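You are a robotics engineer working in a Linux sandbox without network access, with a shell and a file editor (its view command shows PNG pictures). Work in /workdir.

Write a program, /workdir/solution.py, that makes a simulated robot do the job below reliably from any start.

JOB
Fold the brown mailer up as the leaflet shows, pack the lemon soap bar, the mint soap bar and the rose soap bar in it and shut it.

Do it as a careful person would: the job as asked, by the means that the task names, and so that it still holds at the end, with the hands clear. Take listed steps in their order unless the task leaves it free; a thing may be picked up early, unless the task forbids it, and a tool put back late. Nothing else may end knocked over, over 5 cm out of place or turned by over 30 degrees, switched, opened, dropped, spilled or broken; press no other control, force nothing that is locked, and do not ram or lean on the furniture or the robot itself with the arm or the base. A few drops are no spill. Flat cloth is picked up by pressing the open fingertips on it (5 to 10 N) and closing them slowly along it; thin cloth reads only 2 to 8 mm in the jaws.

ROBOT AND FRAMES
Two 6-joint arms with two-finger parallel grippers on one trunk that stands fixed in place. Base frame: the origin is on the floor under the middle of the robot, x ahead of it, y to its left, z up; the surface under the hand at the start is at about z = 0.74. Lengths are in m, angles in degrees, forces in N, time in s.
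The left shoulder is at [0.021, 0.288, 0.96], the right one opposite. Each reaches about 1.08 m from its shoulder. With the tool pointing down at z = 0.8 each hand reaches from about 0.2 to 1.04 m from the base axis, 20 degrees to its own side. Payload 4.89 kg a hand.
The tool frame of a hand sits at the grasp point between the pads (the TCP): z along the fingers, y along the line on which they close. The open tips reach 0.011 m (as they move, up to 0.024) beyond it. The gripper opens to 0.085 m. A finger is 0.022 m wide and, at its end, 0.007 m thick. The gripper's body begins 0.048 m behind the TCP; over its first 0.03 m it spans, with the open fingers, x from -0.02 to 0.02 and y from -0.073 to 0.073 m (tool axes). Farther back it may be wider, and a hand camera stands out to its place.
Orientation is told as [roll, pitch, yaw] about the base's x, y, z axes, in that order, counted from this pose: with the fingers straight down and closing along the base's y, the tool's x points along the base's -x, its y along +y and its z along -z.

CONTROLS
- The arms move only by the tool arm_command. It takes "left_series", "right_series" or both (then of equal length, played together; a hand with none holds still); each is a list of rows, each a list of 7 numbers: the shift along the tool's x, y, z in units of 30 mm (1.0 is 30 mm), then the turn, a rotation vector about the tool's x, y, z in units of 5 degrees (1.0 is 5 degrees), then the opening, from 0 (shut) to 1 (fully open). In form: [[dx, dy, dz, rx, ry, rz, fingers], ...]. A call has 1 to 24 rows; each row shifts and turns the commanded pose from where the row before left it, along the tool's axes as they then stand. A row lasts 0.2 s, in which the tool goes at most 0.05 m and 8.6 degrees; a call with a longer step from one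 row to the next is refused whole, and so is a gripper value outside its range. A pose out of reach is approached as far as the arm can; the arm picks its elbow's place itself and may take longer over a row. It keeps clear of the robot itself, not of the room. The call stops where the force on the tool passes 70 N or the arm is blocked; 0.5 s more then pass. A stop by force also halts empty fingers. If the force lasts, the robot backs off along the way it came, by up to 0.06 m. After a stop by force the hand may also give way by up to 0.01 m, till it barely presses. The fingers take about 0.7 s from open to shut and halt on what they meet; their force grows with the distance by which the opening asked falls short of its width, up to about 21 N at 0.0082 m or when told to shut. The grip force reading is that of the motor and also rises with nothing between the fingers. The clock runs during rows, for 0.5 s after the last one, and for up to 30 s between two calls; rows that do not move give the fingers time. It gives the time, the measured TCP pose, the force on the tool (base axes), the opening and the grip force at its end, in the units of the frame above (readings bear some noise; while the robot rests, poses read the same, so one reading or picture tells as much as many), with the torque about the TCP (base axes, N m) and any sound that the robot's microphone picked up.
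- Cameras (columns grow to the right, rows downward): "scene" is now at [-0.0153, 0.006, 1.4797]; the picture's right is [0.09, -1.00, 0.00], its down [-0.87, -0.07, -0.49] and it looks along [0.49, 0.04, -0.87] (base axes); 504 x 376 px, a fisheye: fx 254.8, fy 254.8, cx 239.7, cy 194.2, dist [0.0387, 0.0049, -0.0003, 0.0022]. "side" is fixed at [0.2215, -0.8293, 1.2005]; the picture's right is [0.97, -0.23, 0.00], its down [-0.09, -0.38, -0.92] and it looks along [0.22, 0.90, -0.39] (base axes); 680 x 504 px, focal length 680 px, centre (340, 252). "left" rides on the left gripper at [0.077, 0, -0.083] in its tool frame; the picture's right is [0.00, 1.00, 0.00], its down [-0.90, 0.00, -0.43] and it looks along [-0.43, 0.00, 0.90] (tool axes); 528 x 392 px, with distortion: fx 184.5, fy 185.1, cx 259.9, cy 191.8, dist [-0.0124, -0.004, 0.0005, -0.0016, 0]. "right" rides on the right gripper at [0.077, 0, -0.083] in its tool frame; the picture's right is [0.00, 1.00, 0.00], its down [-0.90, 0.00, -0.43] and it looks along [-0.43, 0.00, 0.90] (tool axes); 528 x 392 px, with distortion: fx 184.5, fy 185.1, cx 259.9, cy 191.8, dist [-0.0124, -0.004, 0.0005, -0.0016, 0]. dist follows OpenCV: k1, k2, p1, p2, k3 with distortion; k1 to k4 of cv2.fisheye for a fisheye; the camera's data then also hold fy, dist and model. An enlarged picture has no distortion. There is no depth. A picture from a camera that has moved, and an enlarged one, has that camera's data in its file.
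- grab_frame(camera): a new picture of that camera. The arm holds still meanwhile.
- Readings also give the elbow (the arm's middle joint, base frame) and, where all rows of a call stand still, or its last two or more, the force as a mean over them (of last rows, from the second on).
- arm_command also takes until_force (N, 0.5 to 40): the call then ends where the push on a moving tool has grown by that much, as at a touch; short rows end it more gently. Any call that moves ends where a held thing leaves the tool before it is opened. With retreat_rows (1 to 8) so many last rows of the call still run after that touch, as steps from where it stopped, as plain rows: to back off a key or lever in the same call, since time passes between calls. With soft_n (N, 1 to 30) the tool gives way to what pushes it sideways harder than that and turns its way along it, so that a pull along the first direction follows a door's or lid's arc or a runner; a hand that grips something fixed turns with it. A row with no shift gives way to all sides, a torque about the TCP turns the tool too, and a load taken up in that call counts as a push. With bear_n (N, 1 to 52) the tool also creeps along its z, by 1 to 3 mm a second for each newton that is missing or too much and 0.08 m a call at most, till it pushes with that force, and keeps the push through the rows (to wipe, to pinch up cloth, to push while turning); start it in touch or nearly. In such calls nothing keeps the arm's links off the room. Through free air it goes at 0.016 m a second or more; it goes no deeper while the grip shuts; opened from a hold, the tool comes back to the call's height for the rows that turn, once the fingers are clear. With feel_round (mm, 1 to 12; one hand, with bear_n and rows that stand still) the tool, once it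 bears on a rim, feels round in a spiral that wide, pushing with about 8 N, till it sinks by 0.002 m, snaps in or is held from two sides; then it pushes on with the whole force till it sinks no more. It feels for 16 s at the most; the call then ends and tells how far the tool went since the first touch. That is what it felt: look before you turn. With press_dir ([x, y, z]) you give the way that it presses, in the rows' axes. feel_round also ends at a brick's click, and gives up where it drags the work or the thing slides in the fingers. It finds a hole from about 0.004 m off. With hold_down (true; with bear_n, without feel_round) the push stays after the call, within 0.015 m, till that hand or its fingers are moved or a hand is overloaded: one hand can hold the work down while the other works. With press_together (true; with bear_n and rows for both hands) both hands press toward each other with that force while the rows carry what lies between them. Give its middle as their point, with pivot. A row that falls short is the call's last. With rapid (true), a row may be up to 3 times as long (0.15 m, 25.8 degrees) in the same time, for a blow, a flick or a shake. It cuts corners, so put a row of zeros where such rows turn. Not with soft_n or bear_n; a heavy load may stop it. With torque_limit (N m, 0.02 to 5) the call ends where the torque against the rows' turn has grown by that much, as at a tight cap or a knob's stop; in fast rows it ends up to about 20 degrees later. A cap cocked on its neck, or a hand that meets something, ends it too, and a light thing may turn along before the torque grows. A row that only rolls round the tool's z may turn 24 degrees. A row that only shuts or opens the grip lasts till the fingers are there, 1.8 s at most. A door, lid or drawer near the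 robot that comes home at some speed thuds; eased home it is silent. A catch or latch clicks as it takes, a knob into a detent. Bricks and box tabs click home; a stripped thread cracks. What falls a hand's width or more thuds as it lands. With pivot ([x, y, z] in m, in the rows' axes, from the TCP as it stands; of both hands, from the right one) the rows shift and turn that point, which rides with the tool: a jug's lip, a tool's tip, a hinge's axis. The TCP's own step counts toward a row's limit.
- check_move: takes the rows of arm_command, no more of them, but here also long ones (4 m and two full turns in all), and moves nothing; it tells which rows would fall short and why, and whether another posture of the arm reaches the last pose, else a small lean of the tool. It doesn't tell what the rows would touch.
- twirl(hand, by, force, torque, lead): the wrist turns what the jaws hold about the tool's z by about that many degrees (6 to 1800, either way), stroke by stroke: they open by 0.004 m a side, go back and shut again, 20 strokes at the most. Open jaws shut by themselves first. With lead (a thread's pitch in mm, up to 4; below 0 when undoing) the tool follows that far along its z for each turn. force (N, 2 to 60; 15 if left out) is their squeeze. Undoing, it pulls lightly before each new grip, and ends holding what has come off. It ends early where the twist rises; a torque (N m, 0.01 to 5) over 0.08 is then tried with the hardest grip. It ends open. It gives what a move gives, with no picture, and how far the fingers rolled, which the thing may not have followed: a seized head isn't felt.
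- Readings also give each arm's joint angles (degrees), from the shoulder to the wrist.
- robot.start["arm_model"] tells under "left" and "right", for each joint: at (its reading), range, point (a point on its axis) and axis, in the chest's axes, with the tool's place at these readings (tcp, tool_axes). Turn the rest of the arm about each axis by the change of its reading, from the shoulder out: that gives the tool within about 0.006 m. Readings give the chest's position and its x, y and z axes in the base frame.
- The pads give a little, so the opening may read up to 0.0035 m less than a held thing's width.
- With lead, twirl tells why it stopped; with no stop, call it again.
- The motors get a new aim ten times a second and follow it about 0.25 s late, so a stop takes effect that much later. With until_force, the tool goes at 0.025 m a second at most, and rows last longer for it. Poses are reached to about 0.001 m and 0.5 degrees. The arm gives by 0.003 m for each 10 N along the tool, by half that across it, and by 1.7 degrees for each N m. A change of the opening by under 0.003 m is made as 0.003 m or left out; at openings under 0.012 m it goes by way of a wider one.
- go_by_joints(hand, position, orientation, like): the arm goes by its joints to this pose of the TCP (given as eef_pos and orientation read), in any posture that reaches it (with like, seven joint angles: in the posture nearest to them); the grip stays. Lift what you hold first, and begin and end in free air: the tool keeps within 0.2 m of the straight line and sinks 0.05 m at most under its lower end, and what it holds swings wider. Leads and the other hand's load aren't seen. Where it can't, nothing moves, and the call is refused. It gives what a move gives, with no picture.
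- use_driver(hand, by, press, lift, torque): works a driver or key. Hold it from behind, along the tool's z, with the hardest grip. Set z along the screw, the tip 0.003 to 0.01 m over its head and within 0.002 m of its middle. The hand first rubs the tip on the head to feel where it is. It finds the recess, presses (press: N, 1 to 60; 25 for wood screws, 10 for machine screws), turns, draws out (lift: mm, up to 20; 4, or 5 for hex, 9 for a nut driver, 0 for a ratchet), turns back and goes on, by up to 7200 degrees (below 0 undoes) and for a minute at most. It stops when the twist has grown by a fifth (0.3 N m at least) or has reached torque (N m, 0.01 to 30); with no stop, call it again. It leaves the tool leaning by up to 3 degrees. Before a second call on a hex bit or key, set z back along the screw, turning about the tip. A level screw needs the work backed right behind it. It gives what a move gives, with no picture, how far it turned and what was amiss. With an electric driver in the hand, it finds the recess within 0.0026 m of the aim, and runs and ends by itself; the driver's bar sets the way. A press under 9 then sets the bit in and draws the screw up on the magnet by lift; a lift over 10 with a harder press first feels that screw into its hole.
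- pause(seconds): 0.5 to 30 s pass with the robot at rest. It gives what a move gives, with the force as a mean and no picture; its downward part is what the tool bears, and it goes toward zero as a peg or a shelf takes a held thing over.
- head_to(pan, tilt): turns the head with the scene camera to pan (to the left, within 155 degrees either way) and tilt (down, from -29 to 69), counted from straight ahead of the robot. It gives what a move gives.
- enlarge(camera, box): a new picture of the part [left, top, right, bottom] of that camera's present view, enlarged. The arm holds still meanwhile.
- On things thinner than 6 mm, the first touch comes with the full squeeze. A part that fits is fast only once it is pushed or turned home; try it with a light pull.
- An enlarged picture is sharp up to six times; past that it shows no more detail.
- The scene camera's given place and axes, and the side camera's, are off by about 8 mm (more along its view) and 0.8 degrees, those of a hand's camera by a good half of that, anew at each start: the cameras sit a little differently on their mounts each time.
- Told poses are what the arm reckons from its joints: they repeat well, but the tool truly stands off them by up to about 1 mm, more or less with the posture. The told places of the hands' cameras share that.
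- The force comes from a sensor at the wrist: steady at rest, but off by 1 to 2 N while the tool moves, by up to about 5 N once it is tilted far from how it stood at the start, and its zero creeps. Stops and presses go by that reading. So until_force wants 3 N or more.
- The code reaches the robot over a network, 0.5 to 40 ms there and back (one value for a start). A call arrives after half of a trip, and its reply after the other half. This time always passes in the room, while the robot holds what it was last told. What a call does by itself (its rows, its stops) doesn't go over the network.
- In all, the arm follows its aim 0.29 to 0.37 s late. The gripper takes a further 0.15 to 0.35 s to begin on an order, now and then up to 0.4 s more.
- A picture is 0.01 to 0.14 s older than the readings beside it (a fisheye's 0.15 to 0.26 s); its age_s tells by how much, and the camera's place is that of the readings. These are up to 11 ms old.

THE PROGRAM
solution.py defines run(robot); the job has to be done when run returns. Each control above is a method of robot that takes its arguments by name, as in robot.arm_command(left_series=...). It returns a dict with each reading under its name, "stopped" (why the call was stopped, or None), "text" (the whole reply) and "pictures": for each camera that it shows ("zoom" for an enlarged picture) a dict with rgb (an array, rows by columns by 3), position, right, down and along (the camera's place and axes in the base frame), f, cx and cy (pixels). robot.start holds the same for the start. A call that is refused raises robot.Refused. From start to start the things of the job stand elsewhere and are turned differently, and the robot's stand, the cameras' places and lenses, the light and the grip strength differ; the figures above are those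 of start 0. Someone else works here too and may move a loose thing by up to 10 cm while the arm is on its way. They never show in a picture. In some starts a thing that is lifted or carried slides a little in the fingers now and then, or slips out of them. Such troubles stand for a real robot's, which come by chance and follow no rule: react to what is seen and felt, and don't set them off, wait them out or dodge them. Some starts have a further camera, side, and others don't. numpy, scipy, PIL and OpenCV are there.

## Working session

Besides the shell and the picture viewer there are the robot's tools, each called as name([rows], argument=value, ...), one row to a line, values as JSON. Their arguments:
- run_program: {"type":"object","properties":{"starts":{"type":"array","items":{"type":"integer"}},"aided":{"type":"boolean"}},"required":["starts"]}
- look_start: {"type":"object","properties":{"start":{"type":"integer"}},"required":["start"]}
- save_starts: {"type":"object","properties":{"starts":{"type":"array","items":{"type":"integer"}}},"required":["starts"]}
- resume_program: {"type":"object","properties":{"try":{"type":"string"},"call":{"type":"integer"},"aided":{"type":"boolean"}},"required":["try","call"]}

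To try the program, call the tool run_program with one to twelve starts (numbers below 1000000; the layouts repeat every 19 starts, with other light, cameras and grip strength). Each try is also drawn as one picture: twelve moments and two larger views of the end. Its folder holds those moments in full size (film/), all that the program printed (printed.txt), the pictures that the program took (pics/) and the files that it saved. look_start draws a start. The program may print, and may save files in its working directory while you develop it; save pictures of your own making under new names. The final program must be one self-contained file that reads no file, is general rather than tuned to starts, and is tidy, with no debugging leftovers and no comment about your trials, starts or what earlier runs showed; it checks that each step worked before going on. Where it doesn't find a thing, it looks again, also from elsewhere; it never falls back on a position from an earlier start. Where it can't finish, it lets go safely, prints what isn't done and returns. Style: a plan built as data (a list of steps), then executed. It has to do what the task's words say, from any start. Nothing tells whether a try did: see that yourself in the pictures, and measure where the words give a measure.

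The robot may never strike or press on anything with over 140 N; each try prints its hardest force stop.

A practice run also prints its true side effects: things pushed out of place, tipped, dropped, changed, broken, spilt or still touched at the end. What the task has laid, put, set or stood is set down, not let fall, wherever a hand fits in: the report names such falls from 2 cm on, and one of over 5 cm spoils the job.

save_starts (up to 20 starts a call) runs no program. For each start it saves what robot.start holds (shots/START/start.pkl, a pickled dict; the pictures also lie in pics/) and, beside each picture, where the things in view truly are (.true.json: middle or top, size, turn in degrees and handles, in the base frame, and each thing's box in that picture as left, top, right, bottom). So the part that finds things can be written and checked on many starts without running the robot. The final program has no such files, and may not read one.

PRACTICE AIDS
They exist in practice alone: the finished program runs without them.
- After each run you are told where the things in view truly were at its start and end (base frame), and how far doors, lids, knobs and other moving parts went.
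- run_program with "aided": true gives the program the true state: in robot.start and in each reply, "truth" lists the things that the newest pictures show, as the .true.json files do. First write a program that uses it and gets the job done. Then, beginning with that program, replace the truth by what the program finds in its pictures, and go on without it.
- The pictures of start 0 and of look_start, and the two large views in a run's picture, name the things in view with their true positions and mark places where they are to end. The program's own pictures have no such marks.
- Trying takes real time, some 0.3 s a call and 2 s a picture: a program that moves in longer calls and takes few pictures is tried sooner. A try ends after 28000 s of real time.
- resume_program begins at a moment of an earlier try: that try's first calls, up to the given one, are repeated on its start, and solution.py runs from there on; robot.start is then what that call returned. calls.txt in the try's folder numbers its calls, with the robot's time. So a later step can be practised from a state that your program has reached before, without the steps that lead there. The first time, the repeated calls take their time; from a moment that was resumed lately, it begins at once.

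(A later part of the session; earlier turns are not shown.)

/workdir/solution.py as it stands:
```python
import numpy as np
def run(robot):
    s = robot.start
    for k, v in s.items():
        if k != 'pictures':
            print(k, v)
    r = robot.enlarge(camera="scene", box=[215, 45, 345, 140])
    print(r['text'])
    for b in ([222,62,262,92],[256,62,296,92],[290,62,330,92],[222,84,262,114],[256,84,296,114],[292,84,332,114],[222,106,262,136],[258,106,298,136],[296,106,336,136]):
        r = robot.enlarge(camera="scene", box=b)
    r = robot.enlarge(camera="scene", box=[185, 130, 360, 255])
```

View /workdir/pics/leaflet.png

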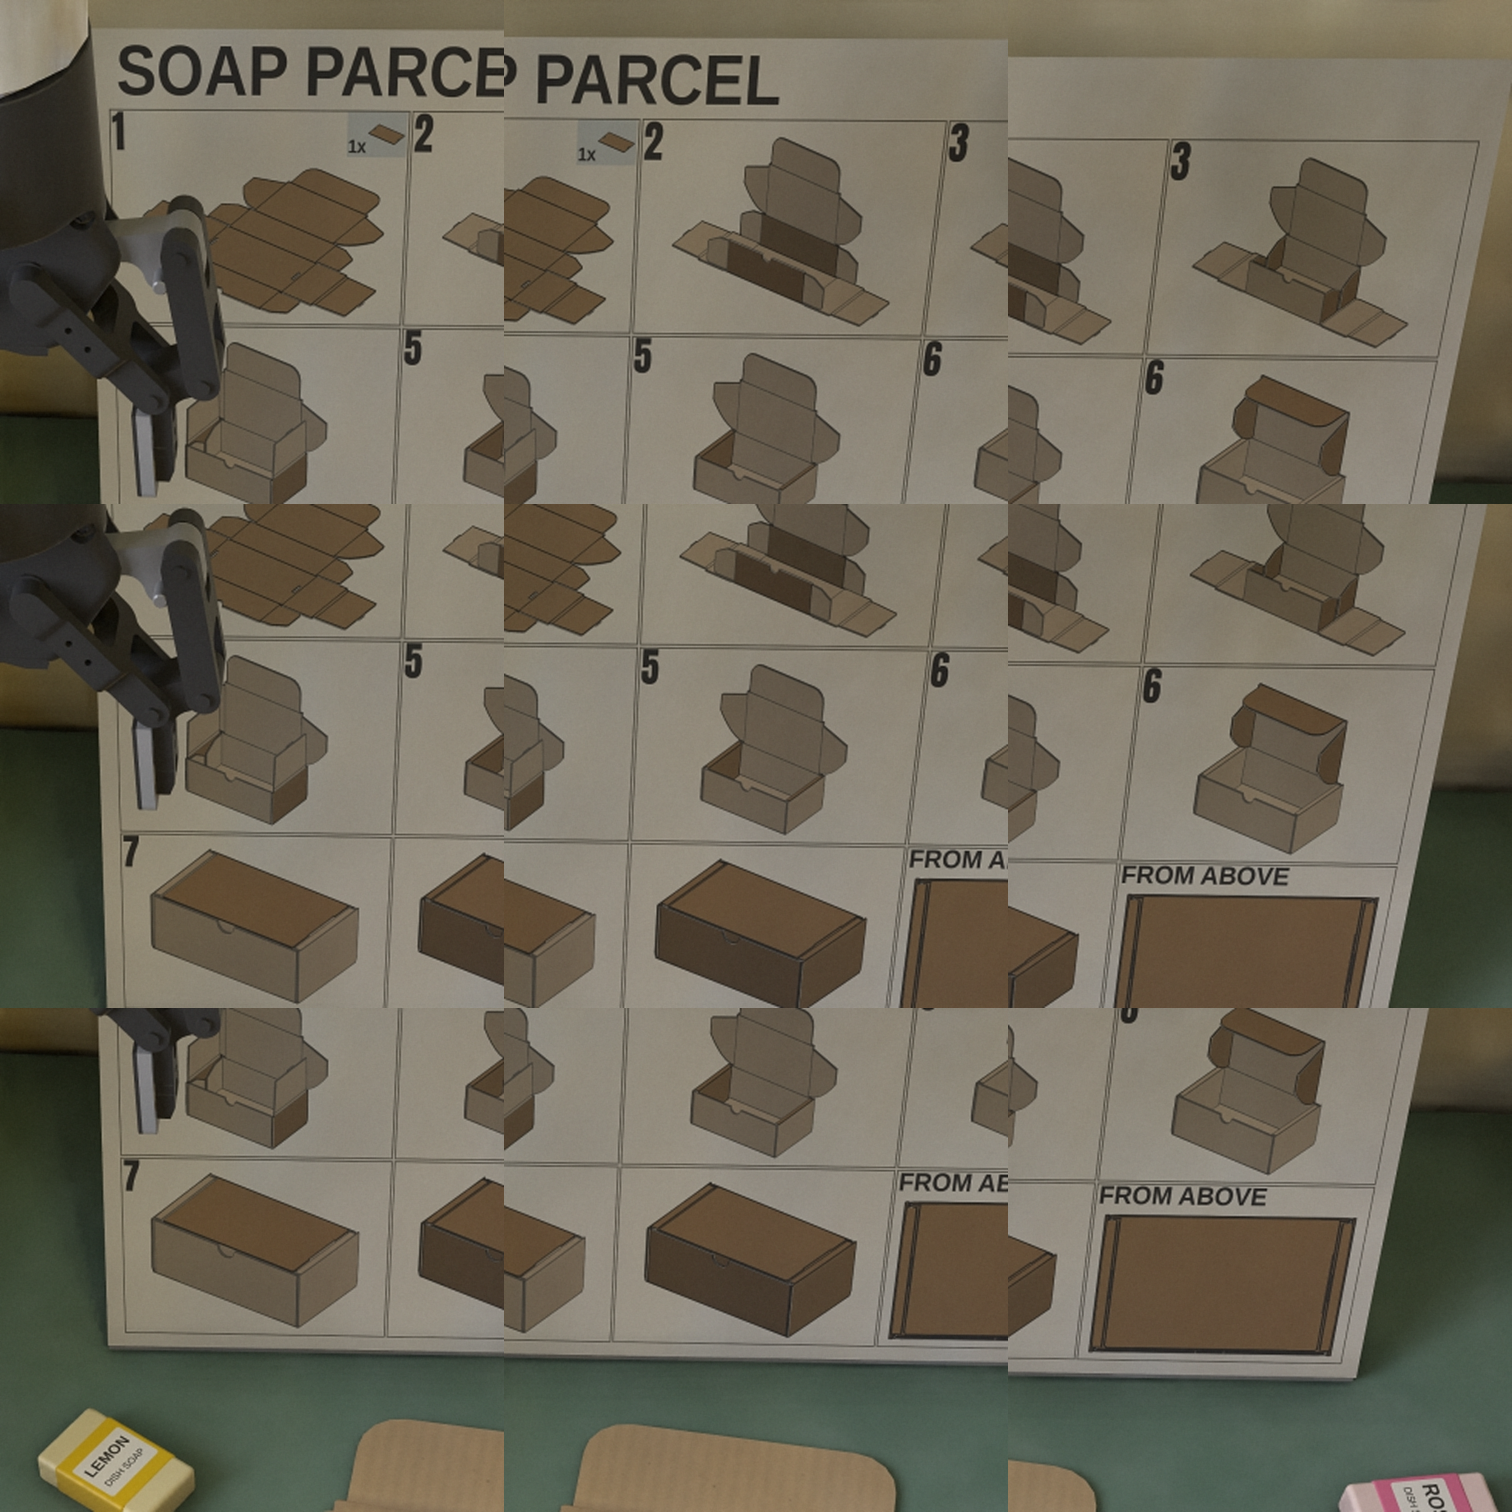

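```bash
cd /workdir; python3 - <<'EOF'
from PIL import Image
import json,pickle,os
ims=[Image.open(f'shots/{i}/pics/000_scene.png') for i in range(19)]
w,h=ims[0].size
for p in range(2):
    M=Image.new('RGB',(3*w,4*h))
    for k,i in enumerate(ims[p*12:(p+1)*12]): M.paste(i,((k%3)*w,(k//3)*h))
    M.save(f'pics/all{p}.png')
for i in range(19):
    s=pickle.load(open(f'shots/{i}/start.pkl','rb'))
    d=json.load(open(f'shots/{i}/pics/000_scene.true.json'))
    print(i, list(s['pictures']), s['left_eef_pos'], s['right_eef_pos'], s['chest position'], s['chest axes'][0], s['head pan, tilt'] if 'head pan, tilt' in s else None)
    for t in d['things']:
        if t['name'] in('brown mailer','brown mailer inside') or 'soap' in t['name']: print('    ',t['name'],t.get('centre',t.get('top')),t['size'],t['yaw'])
    print('    others:',[(t['name'],t.get('centre')[:2]) for t in d['things'] if 'mailer' not in t['name'] and 'soap' not in t['name']])
print(s.keys())
EOF
```

```text
0 ['scene', 'right', 'left', 'side'] [0.5437, 0.1367, 1.007] [0.5774, -0.3497, 1.0223] [-0.0003, -0.0001, 0.96] [1.0, 0.0004, 0.0] [4.9, 60.7]
     brown mailer [0.353, -0.044, 0.741] [0.186, 0.103, 0.003] -96.0
     lemon soap bar [0.58, 0.125, 0.748] [0.042, 0.068, 0.017] -33.0
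     brown mailer inside [0.357, -0.044, 0.743] [0.142, 0.076] -96.0
     mint soap bar [0.478, -0.254, 0.748] [0.042, 0.068, 0.017] 62.0
     rose soap bar [0.59, -0.301, 0.748] [0.042, 0.068, 0.017] -170.0
    others: [('filter housing', [0.565, -0.503]), ('blue button', [0.52, 0.23]), ('red ringed valve', [0.45, 0.23]), ('filter housing', [0.475, -0.503]), ('red button', [0.52, 0.288]), ('blue ringed valve', [0.45, 0.288])]
1 ['scene', 'right', 'left', 'side'] [0.652, 0.1693, 0.9993] [0.5989, -0.3034, 1.0758] [0.0001, 0.0001, 0.9599] [1.0, 0.0004, 0.0] [-26.8, 44.6]
     brown mailer [0.311, -0.013, 0.741] [0.186, 0.103, 0.003] -103.0
     lemon soap bar [0.591, 0.251, 0.748] [0.042, 0.068, 0.017] 127.0
     brown mailer inside [0.315, -0.014, 0.743] [0.142, 0.076] -103.0
     mint soap bar [0.36, -0.231, 0.748] [0.042, 0.068, 0.017] 160.0
     rose soap bar [0.688, -0.286, 0.748] [0.042, 0.068, 0.017] -93.0
     soap parcel leaflet [0.773, 0.0, 0.873] [0.42, 0.193, 0.265] -88.0
    others: [('blue button', [0.52, 0.28]), ('filter housing', [0.565, -0.453]), ('red button', [0.52, 0.338]), ('red ringed valve', [0.45, 0.28]), ('filter housing', [0.475, -0.453]), ('blue ringed valve', [0.45, 0.338]), ('silt cartridge', [0.56, -0.535])]
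2 ['scene', 'right', 'left', 'side'] [0.5265, 0.1895, 1.0145] [0.6455, -0.2899, 1.0008] [0.0001, 0.0, 0.9601] [1.0, 0.0, 0.0] [4.5, 61.4]
     brown mailer [0.354, -0.003, 0.741] [0.186, 0.103, 0.003] -71.0
     lemon soap bar [0.534, 0.222, 0.748] [0.042, 0.068, 0.017] 70.0
     brown mailer inside [0.358, -0.001, 0.743] [0.142, 0.076] -71.0
     mint soap bar [0.685, -0.244, 0.748] [0.042, 0.068, 0.017] -63.0
     rose soap bar [0.548, -0.201, 0.748] [0.042, 0.068, 0.017] -34.0
     soap parcel leaflet [0.753, 0.05, 0.873] [0.42, 0.193, 0.265] -88.0
    others: [('filter housing', [0.565, -0.453]), ('red ringed valve', [0.45, 0.28]), ('blue button', [0.52, 0.28]), ('blue ringed valve', [0.45, 0.338]), ('red button', [0.52, 0.338]), ('filter housing', [0.475, -0.453])]
3 ['scene', 'right', 'left', 'side'] [0.5587, 0.0442, 1.0484] [0.5445, -0.4834, 1.0037] [-0.0, -0.0002, 0.9598] [1.0, 0.0004, 0.0] [-22.9, 55.6]
     brown mailer [0.451, -0.13, 0.741] [0.186, 0.103, 0.003] -90.0
     lemon soap bar [0.67, 0.091, 0.748] [0.042, 0.068, 0.017] -22.0
     brown mailer inside [0.455, -0.13, 0.743] [0.142, 0.076] -90.0
     mint soap bar [0.567, -0.361, 0.748] [0.042, 0.068, 0.017] -87.0
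     rose soap bar [0.735, -0.271, 0.748] [0.042, 0.068, 0.017] 158.0
    others: [('filter housing', [0.575, -0.453]), ('filter housing', [0.485, -0.453]), ('mineral cartridge', [0.58, -0.535]), ('carbon cartridge', [0.5, -0.535]), ('filter housing', [0.665, -0.453]), ('silt cartridge', [0.66, -0.535]), ('housing seal', [0.433, -0.652])]
4 ['scene', 'right', 'left', 'side'] [0.6363, 0.3973, 1.041] [0.5322, -0.1758, 1.0763] [0.0001, -0.0, 0.9601] [1.0, 0.0, 0.0] [2.4, 54.2]
     brown mailer [0.363, 0.05, 0.741] [0.186, 0.103, 0.003] -74.0
     lemon soap bar [0.64, 0.225, 0.748] [0.042, 0.068, 0.017] 0.0
     brown mailer inside [0.367, 0.051, 0.743] [0.142, 0.076] -74.0
     mint soap bar [0.515, -0.118, 0.748] [0.042, 0.068, 0.017] 145.0
     rose soap bar [0.641, -0.025, 0.748] [0.042, 0.068, 0.017] 5.0
    others: [('blue button', [0.57, 0.38]), ('red button', [0.57, 0.438]), ('red ringed valve', [0.5, 0.38]), ('blue ringed valve', [0.5, 0.438]), ('filter housing', [0.525, -0.353]), ('filter housing', [0.615, -0.353]), ('filter housing', [0.435, -0.353]), ('mixer tap leaflet', [0.784, 0.63])]
5 ['scene', 'right', 'left', 'side'] [0.6472, 0.2358, 1.0411] [0.6199, -0.3046, 1.0561] [0.0001, 0.0001, 0.96] [1.0, 0.0004, 0.0] [2.9, 60.4]
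     brown mailer [0.362, 0.02, 0.741] [0.186, 0.103, 0.003] -64.0
     lemon soap bar [0.55, 0.266, 0.748] [0.042, 0.068, 0.017] 154.0
     brown mailer inside [0.365, 0.022, 0.743] [0.142, 0.076] -64.0
     mint soap bar [0.448, -0.294, 0.748] [0.042, 0.068, 0.017] 42.0
     rose soap bar [0.656, -0.163, 0.748] [0.042, 0.068, 0.017] 132.0
     soap parcel leaflet [0.756, 0.124, 0.873] [0.42, 0.193, 0.265] -95.0
    others: [('filter housing', [0.565, -0.403]), ('filter housing', [0.475, -0.403]), ('silt cartridge', [0.56, -0.485]), ('blue button', [0.52, 0.33]), ('red button', [0.52, 0.388]), ('red ringed valve', [0.45, 0.33]), ('mineral cartridge', [0.48, -0.485])]
6 ['scene', 'right', 'left', 'side'] [0.5406, 0.148, 1.0558] [0.6308, -0.3908, 1.0156] [-0.0002, 0.0, 0.96] [1.0, 0.0, 0.0] [3.1, 55.8]
     brown mailer [0.309, -0.052, 0.741] [0.186, 0.103, 0.003] -78.0
     lemon soap bar [0.509, 0.186, 0.748] [0.042, 0.068, 0.017] 135.0
     brown mailer inside [0.313, -0.051, 0.743] [0.142, 0.076] -78.0
     mint soap bar [0.564, -0.347, 0.748] [0.042, 0.068, 0.017] -62.0
     rose soap bar [0.513, -0.198, 0.748] [0.042, 0.068, 0.017] -113.0
    others: [('filter housing', [0.565, -0.453]), ('filter housing', [0.475, -0.453]), ('silt cartridge', [0.56, -0.535]), ('mineral cartridge', [0.48, -0.535]), ('red ringed valve', [0.45, 0.28]), ('blue button', [0.52, 0.28]), ('filter housing', [0.385, -0.453]), ('carbon cartridge', [0.4, -0.535]), ('blue ringed valve', [0.45, 0.338])]
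7 ['scene', 'right', 'left', 'side'] [0.633, 0.1523, 1.0629] [0.5923, -0.3732, 0.9805] [0.0001, -0.0001, 0.9602] [1.0, 0.0, 0.0] [4.2, 58.3]
     brown mailer [0.367, -0.056, 0.741] [0.186, 0.103, 0.003] -85.0
     lemon soap bar [0.651, 0.232, 0.748] [0.042, 0.068, 0.017] -114.0
     brown mailer inside [0.371, -0.056, 0.743] [0.142, 0.076] -85.0
     mint soap bar [0.606, -0.25, 0.748] [0.042, 0.068, 0.017] 68.0
     rose soap bar [0.659, -0.151, 0.748] [0.042, 0.068, 0.017] -148.0
     soap parcel leaflet [0.82, -0.028, 0.873] [0.42, 0.193, 0.265] -87.0
    others: [('filter housing', [0.615, -0.403]), ('filter housing', [0.525, -0.403]), ('silt cartridge', [0.61, -0.485]), ('mineral cartridge', [0.53, -0.485]), ('filter housing', [0.435, -0.403]), ('carbon cartridge', [0.45, -0.485])]
8 ['scene', 'right', 'left', 'side'] [0.5858, 0.2869, 1.0057] [0.7, -0.3594, 1.0517] [-0.0, 0.0001, 0.9601] [1.0, 0.0004, 0.0] [2.3, 52.2]
     brown mailer [0.479, 0.046, 0.741] [0.186, 0.103, 0.003] -100.0
     lemon soap bar [0.625, 0.222, 0.748] [0.042, 0.068, 0.017] 118.0
     brown mailer inside [0.483, 0.045, 0.743] [0.142, 0.076] -100.0
     mint soap bar [0.617, -0.168, 0.748] [0.042, 0.068, 0.017] 23.0
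     rose soap bar [0.715, -0.137, 0.748] [0.042, 0.068, 0.017] -175.0
    others: [('filter housing', [0.715, -0.303]), ('silt cartridge', [0.71, -0.385]), ('filter housing', [0.625, -0.303]), ('mineral cartridge', [0.63, -0.385]), ('red ringed valve', [0.6, 0.43]), ('blue button', [0.67, 0.43]), ('carbon cartridge', [0.55, -0.385])]
9 ['scene', 'right', 'left', 'side'] [0.6141, 0.1898, 1.0551] [0.6133, -0.2819, 0.9835] [-0.0002, -0.0001, 0.9599] [1.0, 0.0, 0.0] [-25.8, 56.3]
     brown mailer [0.486, 0.008, 0.741] [0.186, 0.103, 0.003] -114.0
     lemon soap bar [0.712, 0.223, 0.748] [0.042, 0.068, 0.017] 140.0
     brown mailer inside [0.49, 0.006, 0.743] [0.142, 0.076] -114.0
     mint soap bar [0.532, -0.198, 0.748] [0.042, 0.068, 0.017] 70.0
     rose soap bar [0.688, -0.221, 0.748] [0.042, 0.068, 0.017] 111.0
    others: [('filter housing', [0.575, -0.353]), ('filter housing', [0.665, -0.353]), ('filter housing', [0.485, -0.353]), ('mineral cartridge', [0.58, -0.435]), ('silt cartridge', [0.66, -0.435]), ('carbon cartridge', [0.5, -0.435])]
10 ['scene', 'right', 'left', 'side'] [0.5401, 0.4496, 1.0477] [0.5581, -0.051, 1.0423] [0.0001, 0.0001, 0.9599] [1.0, 0.0, 0.0] [3.4, 55.2]
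     brown mailer [0.423, 0.16, 0.741] [0.186, 0.103, 0.003] -79.0
     lemon soap bar [0.667, 0.362, 0.748] [0.042, 0.068, 0.017] -83.0
     brown mailer inside [0.427, 0.161, 0.743] [0.142, 0.076] -79.0
     mint soap bar [0.638, -0.159, 0.748] [0.042, 0.068, 0.017] -54.0
     rose soap bar [0.664, 0.032, 0.748] [0.042, 0.068, 0.017] -51.0
    others: [('red ringed valve', [0.55, 0.43]), ('blue ringed valve', [0.55, 0.488]), ('blue button', [0.62, 0.43]), ('spout ring', [0.467, 0.455]), ('red button', [0.62, 0.488]), ('valve collar', [0.455, 0.535])]
11 ['scene', 'right', 'left', 'side'] [0.593, 0.1329, 0.9878] [0.6384, -0.4188, 1.0607] [-0.0, -0.0001, 0.9599] [1.0, 0.0, 0.0] [0.8, 61.2]
     brown mailer [0.441, -0.025, 0.741] [0.186, 0.103, 0.003] -116.0
     lemon soap bar [0.629, 0.205, 0.748] [0.042, 0.068, 0.017] 73.0
     brown mailer inside [0.444, -0.027, 0.743] [0.142, 0.076] -116.0
     mint soap bar [0.482, -0.285, 0.748] [0.042, 0.068, 0.017] -65.0
     rose soap bar [0.627, -0.265, 0.748] [0.042, 0.068, 0.017] 149.0
    others: [('filter housing', [0.615, -0.453]), ('blue button', [0.57, 0.28]), ('red ringed valve', [0.5, 0.28]), ('filter housing', [0.525, -0.453]), ('silt cartridge', [0.61, -0.535])]
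12 ['scene', 'right', 'left', 'side'] [0.6442, 0.1553, 1.0155] [0.6604, -0.2888, 1.0335] [0.0, -0.0, 0.96] [1.0, 0.0, 0.0] [2.3, 60.5]
     brown mailer [0.383, -0.044, 0.741] [0.186, 0.103, 0.003] -76.0
     lemon soap bar [0.396, 0.257, 0.748] [0.042, 0.068, 0.017] -85.0
     brown mailer inside [0.387, -0.043, 0.743] [0.142, 0.076] -76.0
     mint soap bar [0.542, -0.233, 0.748] [0.042, 0.068, 0.017] 41.0
     rose soap bar [0.647, -0.197, 0.748] [0.042, 0.068, 0.017] 76.0
     soap parcel leaflet [0.825, 0.075, 0.873] [0.42, 0.193, 0.265] -88.0
    others: [('filter housing', [0.615, -0.403]), ('filter housing', [0.525, -0.403]), ('silt cartridge', [0.61, -0.485]), ('blue button', [0.57, 0.33]), ('red ringed valve', [0.5, 0.33]), ('mineral cartridge', [0.53, -0.485]), ('filter housing', [0.435, -0.403])]
13 ['scene', 'right', 'left', 'side'] [0.6416, 0.2585, 1.0327] [0.648, -0.2951, 0.9955] [-0.0, -0.0001, 0.96] [1.0, 0.0004, 0.0] [-2.5, 62.3]
     brown mailer [0.41, 0.016, 0.741] [0.186, 0.103, 0.003] 26.0
     lemon soap bar [0.557, 0.284, 0.748] [0.042, 0.068, 0.017] 141.0
     brown mailer inside [0.408, 0.019, 0.743] [0.142, 0.076] 26.0
     mint soap bar [0.576, -0.167, 0.748] [0.042, 0.068, 0.017] 154.0
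     rose soap bar [0.377, -0.224, 0.748] [0.042, 0.068, 0.017] -70.0
     soap parcel leaflet [0.738, 0.106, 0.873] [0.42, 0.193, 0.265] -85.0
    others: [('filter housing', [0.565, -0.353]), ('silt cartridge', [0.56, -0.435]), ('filter housing', [0.475, -0.353]), ('mineral cartridge', [0.48, -0.435]), ('blue button', [0.52, 0.38]), ('filter housing', [0.385, -0.353]), ('red ringed valve', [0.45, 0.38]), ('carbon cartridge', [0.4, -0.435])]
14 ['scene', 'right', 'left', 'side'] [0.6712, 0.3328, 1.018] [0.6459, -0.2987, 1.0399] [-0.0002, 0.0003, 0.9601] [1.0, 0.0004, 0.0] [5.2, 58.7]
     brown mailer [0.379, 0.02, 0.741] [0.186, 0.103, 0.003] -67.0
     lemon soap bar [0.603, 0.319, 0.748] [0.042, 0.068, 0.017] 86.0
     brown mailer inside [0.383, 0.022, 0.743] [0.142, 0.076] -67.0
     mint soap bar [0.606, -0.097, 0.748] [0.042, 0.068, 0.017] -102.0
     rose soap bar [0.681, -0.2, 0.748] [0.042, 0.068, 0.017] 7.0
     soap parcel leaflet [0.806, 0.063, 0.873] [0.42, 0.193, 0.265] -89.0
    others: [('filter housing', [0.615, -0.353]), ('filter housing', [0.525, -0.353]), ('blue button', [0.57, 0.38]), ('silt cartridge', [0.61, -0.435]), ('red button', [0.57, 0.438]), ('red ringed valve', [0.5, 0.38]), ('mineral cartridge', [0.53, -0.435]), ('blue ringed valve', [0.5, 0.438]), ('filter housing', [0.435, -0.353]), ('carbon cartridge', [0.45, -0.435])]
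15 ['scene', 'right', 'left', 'side'] [0.5314, 0.342, 1.0754] [0.6865, -0.2623, 1.0201] [-0.0, 0.0001, 0.96] [1.0, 0.0, 0.0] [10.2, 58.3]
     brown mailer [0.302, 0.054, 0.741] [0.186, 0.103, 0.003] -85.0
     lemon soap bar [0.514, 0.285, 0.748] [0.042, 0.068, 0.017] -178.0
     brown mailer inside [0.306, 0.054, 0.743] [0.142, 0.076] -85.0
     mint soap bar [0.478, -0.156, 0.748] [0.042, 0.068, 0.017] 76.0
     rose soap bar [0.574, -0.08, 0.748] [0.042, 0.068, 0.017] -113.0
     soap parcel leaflet [0.737, 0.064, 0.873] [0.42, 0.193, 0.265] -92.0
    others: [('filter housing', [0.565, -0.353]), ('silt cartridge', [0.56, -0.435]), ('filter housing', [0.475, -0.353]), ('red ringed valve', [0.45, 0.38]), ('blue button', [0.52, 0.38]), ('blue ringed valve', [0.45, 0.438]), ('red button', [0.52, 0.438]), ('mineral cartridge', [0.48, -0.435]), ('spout ring', [0.367, 0.405])]
16 ['scene', 'right', 'left', 'side'] [0.6171, 0.2187, 0.9722] [0.606, -0.2537, 1.078] [0.0002, 0.0001, 0.96] [1.0, 0.0, 0.0] [8.2, 51.1]
     brown mailer [0.382, 0.053, 0.741] [0.186, 0.103, 0.003] -71.0
     lemon soap bar [0.503, 0.303, 0.748] [0.042, 0.068, 0.017] 19.0
     brown mailer inside [0.386, 0.054, 0.743] [0.142, 0.076] -71.0
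     mint soap bar [0.646, -0.25, 0.748] [0.042, 0.068, 0.017] -146.0
     rose soap bar [0.65, -0.137, 0.748] [0.042, 0.068, 0.017] 114.0
     soap parcel leaflet [0.825, 0.093, 0.873] [0.42, 0.193, 0.265] -91.0
    others: [('blue button', [0.57, 0.38]), ('red ringed valve', [0.5, 0.38]), ('filter housing', [0.615, -0.353]), ('filter housing', [0.525, -0.353])]
17 ['scene', 'right', 'left', 'side'] [0.5879, 0.2784, 1.0402] [0.6667, -0.2704, 0.9841] [-0.0001, 0.0001, 0.9599] [1.0, 0.0, 0.0] [-21.9, 60.2]
     brown mailer [0.537, 0.042, 0.741] [0.186, 0.103, 0.003] -97.0
     lemon soap bar [0.733, 0.234, 0.748] [0.042, 0.068, 0.017] -147.0
     brown mailer inside [0.541, 0.042, 0.743] [0.142, 0.076] -97.0
     mint soap bar [0.663, -0.19, 0.748] [0.042, 0.068, 0.017] 101.0
     rose soap bar [0.762, -0.129, 0.748] [0.042, 0.068, 0.017] 166.0
    others: [('filter housing', [0.625, -0.403]), ('filter housing', [0.715, -0.403]), ('filter housing', [0.535, -0.403]), ('red ringed valve', [0.6, 0.33]), ('mineral cartridge', [0.63, -0.485]), ('silt cartridge', [0.71, -0.485]), ('blue ringed valve', [0.6, 0.388]), ('blue button', [0.67, 0.33])]
18 ['scene', 'right', 'left', 'side'] [0.5377, 0.4549, 0.989] [0.5476, -0.1216, 1.0543] [-0.0, 0.0, 0.9598] [1.0, 0.0, 0.0] [-9.7, 57.9]
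     brown mailer [0.337, 0.144, 0.741] [0.186, 0.103, 0.003] -112.0
     lemon soap bar [0.556, 0.312, 0.748] [0.042, 0.068, 0.017] -155.0
     brown mailer inside [0.341, 0.143, 0.743] [0.142, 0.076] -112.0
     mint soap bar [0.525, -0.083, 0.748] [0.042, 0.068, 0.017] 61.0
     rose soap bar [0.339, -0.131, 0.748] [0.042, 0.068, 0.017] -61.0
    others: [('red button', [0.52, 0.438]), ('blue ringed valve', [0.45, 0.438]), ('blue button', [0.52, 0.38]), ('red ringed valve', [0.45, 0.38]), ('valve collar', [0.355, 0.485]), ('spout ring', [0.367, 0.405]), ('mixer tap leaflet', [0.734, 0.63]), ('valve collar', [0.355, 0.56])]
dict_keys(['stopped', 'text', 'clock', 'left_eef_pos', 'left_orientation', 'left_force', 'left_torque', 'left_grip_width', 'left_grasp_force', 'left_joint angles', 'left_elbow', 'right_eef_pos', 'right_orientation', 'right_force', 'right_torque', 'right_grip_width', 'right_grasp_force', 'right_joint angles', 'right_elbow', 'chest position', 'chest axes', 'head pan, tilt', 'pictures', 'arm_model'])
```

View /workdir/pics/all0.png

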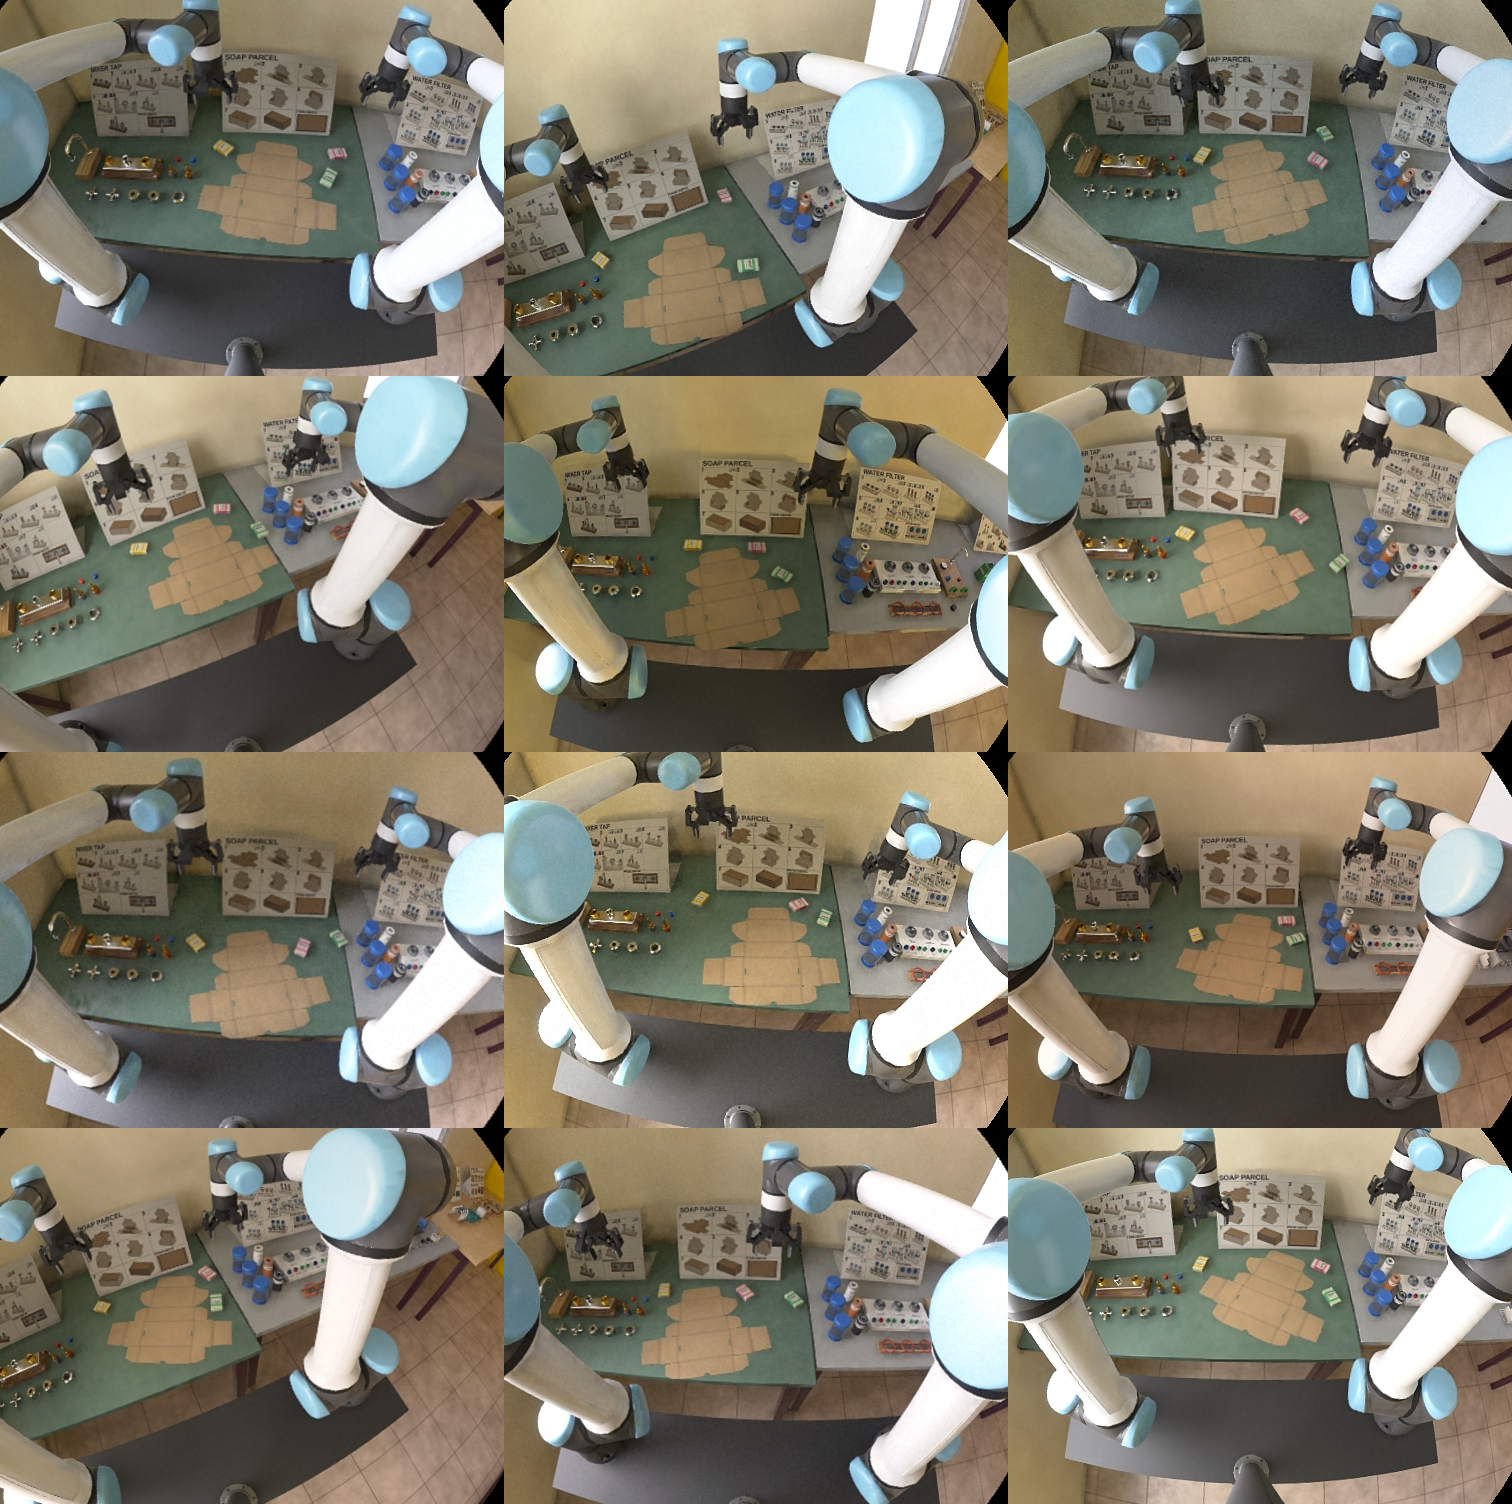

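View /workdir/pics/all1.png

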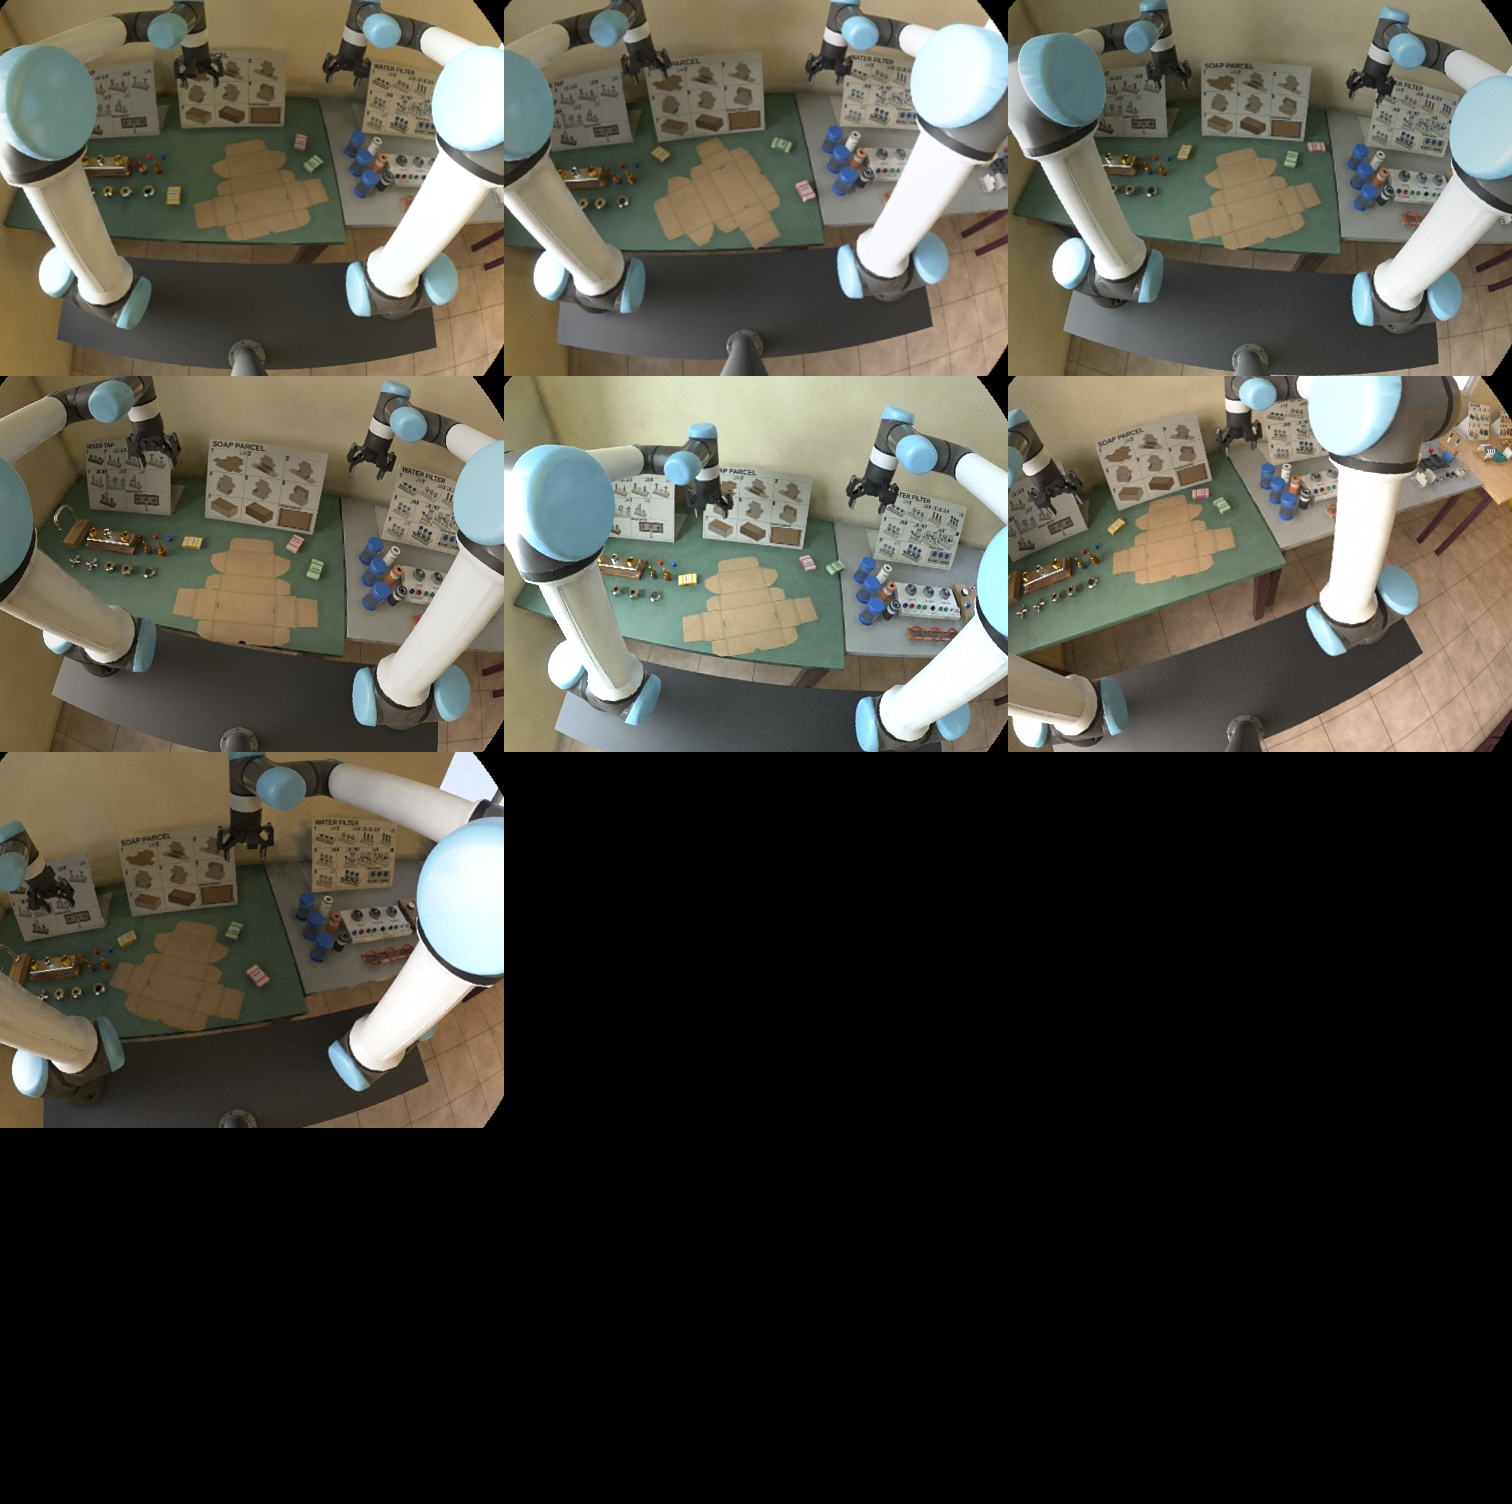

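```bash
cd /workdir; python3 - <<'EOF'
import json,glob,numpy as np
parts={}
for i in range(19):
  for c in ['scene','left','right','side']:
    d=json.load(open(f'shots/{i}/pics/000_{c}.true.json'))
    if i==0 and c=='scene': print(d.keys(), {k:v for k,v in d.items() if k!='things'})
    m=[t for t in d['things'] if t['name']=='brown mailer']
    if not m: continue
    m=m[0]; a=np.radians(m['yaw']); R=np.array([[np.cos(a),np.sin(a),0],[-np.sin(a),np.cos(a),0],[0,0,1]]); o=np.array(m['centre']); o[2]=.74
    for t in d['things']:
        if 'mailer' in t['name'] and 'pivot' in t:
            parts.setdefault(t['name'],[]).append(np.r_[R@(np.array(t['centre'])-o),R@(np.array(t['pivot'])-o),R@np.array(t['axis']),R@(np.array(t['handles'][0])-o) if 'handles' in t else [0,0,0],t['shut_open'],t['now']])
np.set_printoptions(precision=4,suppress=True,linewidth=200)
for k,v in parts.items(): print(k,len(v),np.mean(v,0))
EOF
cat runs/002_start0/pics/011_zoom.json
```

```text
dict_keys(['time_s', 'things']) {'time_s': 0.0}
brown mailer left lid wing 44 [-0.1055  0.1641  0.001  -0.0822  0.1626  0.001  -0.0027  1.0015  0.     -0.1285  0.174   0.001  90.      0.      0.    ]
brown mailer left back ear 28 [-0.1128  0.0813  0.001  -0.0901  0.0836  0.001  -0.0038  1.0006  0.     -0.1297  0.0775  0.001  90.      0.      0.    ]
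brown mailer left inner wall 24 [-0.1938  0.0006  0.001  -0.1631  0.0004  0.001   0.0026  0.9968  0.     -0.2173  0.0007  0.001  90.      0.      0.    ]
brown mailer left wall top 28 [-0.1598  0.0002  0.001  -0.1562  0.0001  0.001   0.0008  0.9972  0.      0.      0.      0.     90.      0.      0.    ]
brown mailer left outer wall 12 [-0.1253 -0.0003  0.001  -0.093  -0.0002  0.001  -0.0017  0.9963  0.      0.      0.      0.     90.      0.      0.    ]
brown mailer tuck flap 28 [-0.0003  0.2423  0.001  -0.0004  0.2142  0.001   1.0022  0.0012  0.     -0.0004  0.2622  0.001  90.      0.      0.    ]
brown mailer lid 16 [ 0.      0.1646  0.001  -0.0004  0.1145  0.001   1.0026  0.0013  0.      0.      0.      0.     90.      0.      0.    ]
brown mailer right inner wall 20 [ 0.1938  0.0006  0.001   0.1632  0.0005  0.001   0.0035 -1.0006  0.      0.2171  0.0006  0.001  90.      0.      0.    ]
brown mailer right wall top 12 [ 0.1597  0.0009  0.001   0.1564  0.0005  0.001   0.0017 -0.9997  0.      0.      0.      0.     90.      0.      0.    ]
brown mailer right back ear 16 [ 0.1126  0.0816  0.001   0.0901  0.0839  0.001   0.0006 -0.9999  0.      0.1297  0.0779  0.001  90.      0.      0.    ]
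brown mailer right lid wing 24 [ 0.1055  0.1643  0.001   0.0825  0.1627  0.001  -0.001  -1.0003  0.      0.1284  0.174   0.001  90.      0.      0.    ]
brown mailer right outer wall 4 [ 0.1245  0.0013  0.001   0.0928  0.0003  0.001   0.0093 -1.0002  0.      0.      0.      0.     90.      0.      0.    ]
brown mailer left front ear 4 [-0.1122 -0.0825  0.001  -0.0889 -0.0845  0.001  -0.0081  0.9974  0.     -0.1287 -0.0783  0.001  90.      0.      0.    ]
brown mailer back wall 4 [ 0.0002  0.0835  0.001  -0.0001  0.0519  0.001   1.0057  0.0027  0.      0.      0.      0.     90.      0.      0.    ]
{"position": [-0.0153, 0.006, 1.4797], "right": [0.0848, -0.9964, 0.0], "down": [-0.8688, -0.0739, -0.4896], "along": [0.4879, 0.0415, -0.8719], "f": 683.1, "cx": 151.3, "cy": 257.0, "age_s": 0.219}
```

```bash
mkdir -p /workdir/dev && cd /workdir && cat > dev/lib0.py <<'EOF'
import numpy as np, cv2, json, time
from scipy.spatial.transform import Rotation as Rot
np.set_printoptions(precision=4, suppress=True, linewidth=200)
R0 = np.diag([-1., 1., -1.])
def rpy(r, p, y): return Rot.from_euler('xyz', [r, p, y], degrees=True).as_matrix() @ R0
def to_rpy(R): return Rot.from_matrix(R @ R0).as_euler('xyz', degrees=True)
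def unit(v): v = np.asarray(v, float); return v / np.linalg.norm(v)
def Rax(ax, d): return Rot.from_rotvec(unit(ax) * np.radians(d)).as_matrix()
def Rz(d): return Rax([0,0,1], d)
def Rx(d): return Rax([1,0,0], d)
def Ry(d): return Rax([0,1,0], d)
H = ('left', 'right')
class Bot:
    def __init__(s, robot):
        s.r = robot; s.last = robot.start
        s.cmd = {h: s.meas(h) for h in H}
        s.g = {h: min(1., max(0., s.last[h + '_grip_width'] / .085)) for h in H}
        for h in H:
            if s.g[h] < .03: s.g[h] = 0.
    def meas(s, h): return np.array(s.last[h + '_eef_pos']), rpy(*s.last[h + '_orientation'])
    def F(s, h): return np.array(s.last[h + '_force'])
    def rows(s, h, way, v, w):
        p, R = s.cmd[h]; g = s.g[h]; out = []
        for q in way:
            p1, R1 = q[0], q[1]; g1 = q[2] if len(q) > 2 and q[2] is not None else g
            rv = Rot.from_matrix(R.T @ R1).as_rotvec()
            n = max(1, int(np.ceil(max(np.linalg.norm(p1 - p) / v, np.degrees(np.linalg.norm(rv)) / w) - 1e-6)))
            for i in range(1, n + 1):
                out.append((p + (p1 - p) * i / n, R @ Rot.from_rotvec(rv * i / n).as_matrix(), g + (g1 - g) * i / n))
            p, R, g = p1, R1, g1
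        return out
    def go(s, left=None, right=None, v=.04, w=8., **kw):
        tr = {h: s.rows(h, way, v, w) for h, way in (('left', left), ('right', right)) if way}
        n = max(len(t) for t in tr.values())
        for h in tr: tr[h] += [tr[h][-1]] * (n - len(tr[h]))
        for a in range(0, n, 24):
            args = {}
            for h, t in tr.items():
                p, R = s.cmd[h]; rows = []
                for p1, R1, g in t[a:a + 24]:
                    rows.append([*map(float, R.T @ (p1 - p) / .03), *map(float, Rot.from_matrix(R.T @ R1).as_rotvec(degrees=True) / 5), float(np.clip(g,0,1))])
                    p, R = p1, R1
                args[h + '_series'] = rows; s.cmd[h] = (p, R); s.g[h] = g
            s.last = s.r.arm_command(**args, **kw)
            if s.last['stopped']:
                print('STOPPED', s.last['stopped'])
                for h in tr: s.cmd[h] = s.meas(h)
                break
        return s.last
    def show(s, tag=''):
        for h in H:
            p, R = s.meas(h)
            print(tag, h, 'p', p, 'err', (p - s.cmd[h][0]) * 1000, 'aerr %.1f' % np.degrees(Rot.from_matrix(R.T @ s.cmd[h][1]).magnitude()), 'F', s.F(h), 'w', s.last[h + '_grip_width'])
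EOF
cat > dev/e1.py <<'EOF'
def run(robot):
    b = Bot(robot)
    b.go(left=[(np.array([.45, .05, .98]), rpy(0, 0, 0), 0.)], right=[(np.array([.45, -.25, .98]), rpy(0, 0, 0), 1.)])
    print(b.last['text']); print(b.last.keys(), b.last['pictures'].keys())
    b.show()
    robot.enlarge(camera='side', box=[0,0,680,504])
    b.go(left=[(np.array([.40, .25, 1.0]), rpy(0, 0, 0), 0.)], right=[(np.array([.40, -.044, .96]), rpy(0, 25, 0), 1.)])
    b.show()
    r = robot.grab_frame(camera='right')
    print(r['text'])
    print([t['name'] for t in r['truth']])
    b.go(right=[(np.array([.40, -.3, 1.]), rpy(0, 0, 0), 1.)])
    r = robot.enlarge(camera="scene", box=[190, 135, 345, 250])
    for box in ([195,180,250,235],[235,185,290,245],[285,180,340,245],[230,135,280,190],[270,135,320,190]):
        r = robot.enlarge(camera="scene", box=box)
    # gripper from the side
    for yaw, g in ((76, 0.), (76, 1.), (76, .5), (-14, 0.)):
        b.go(right=[(np.array([.36, -.26, .90]), rpy(0, 0, yaw), g)]*4)
        b.show()
        print(b.last['right_joint angles'])
        r = robot.enlarge(camera='side', box=[170,0,510,340])
EOF
cat dev/lib0.py dev/e1.py > solution.py
```

```text
(no output)
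```

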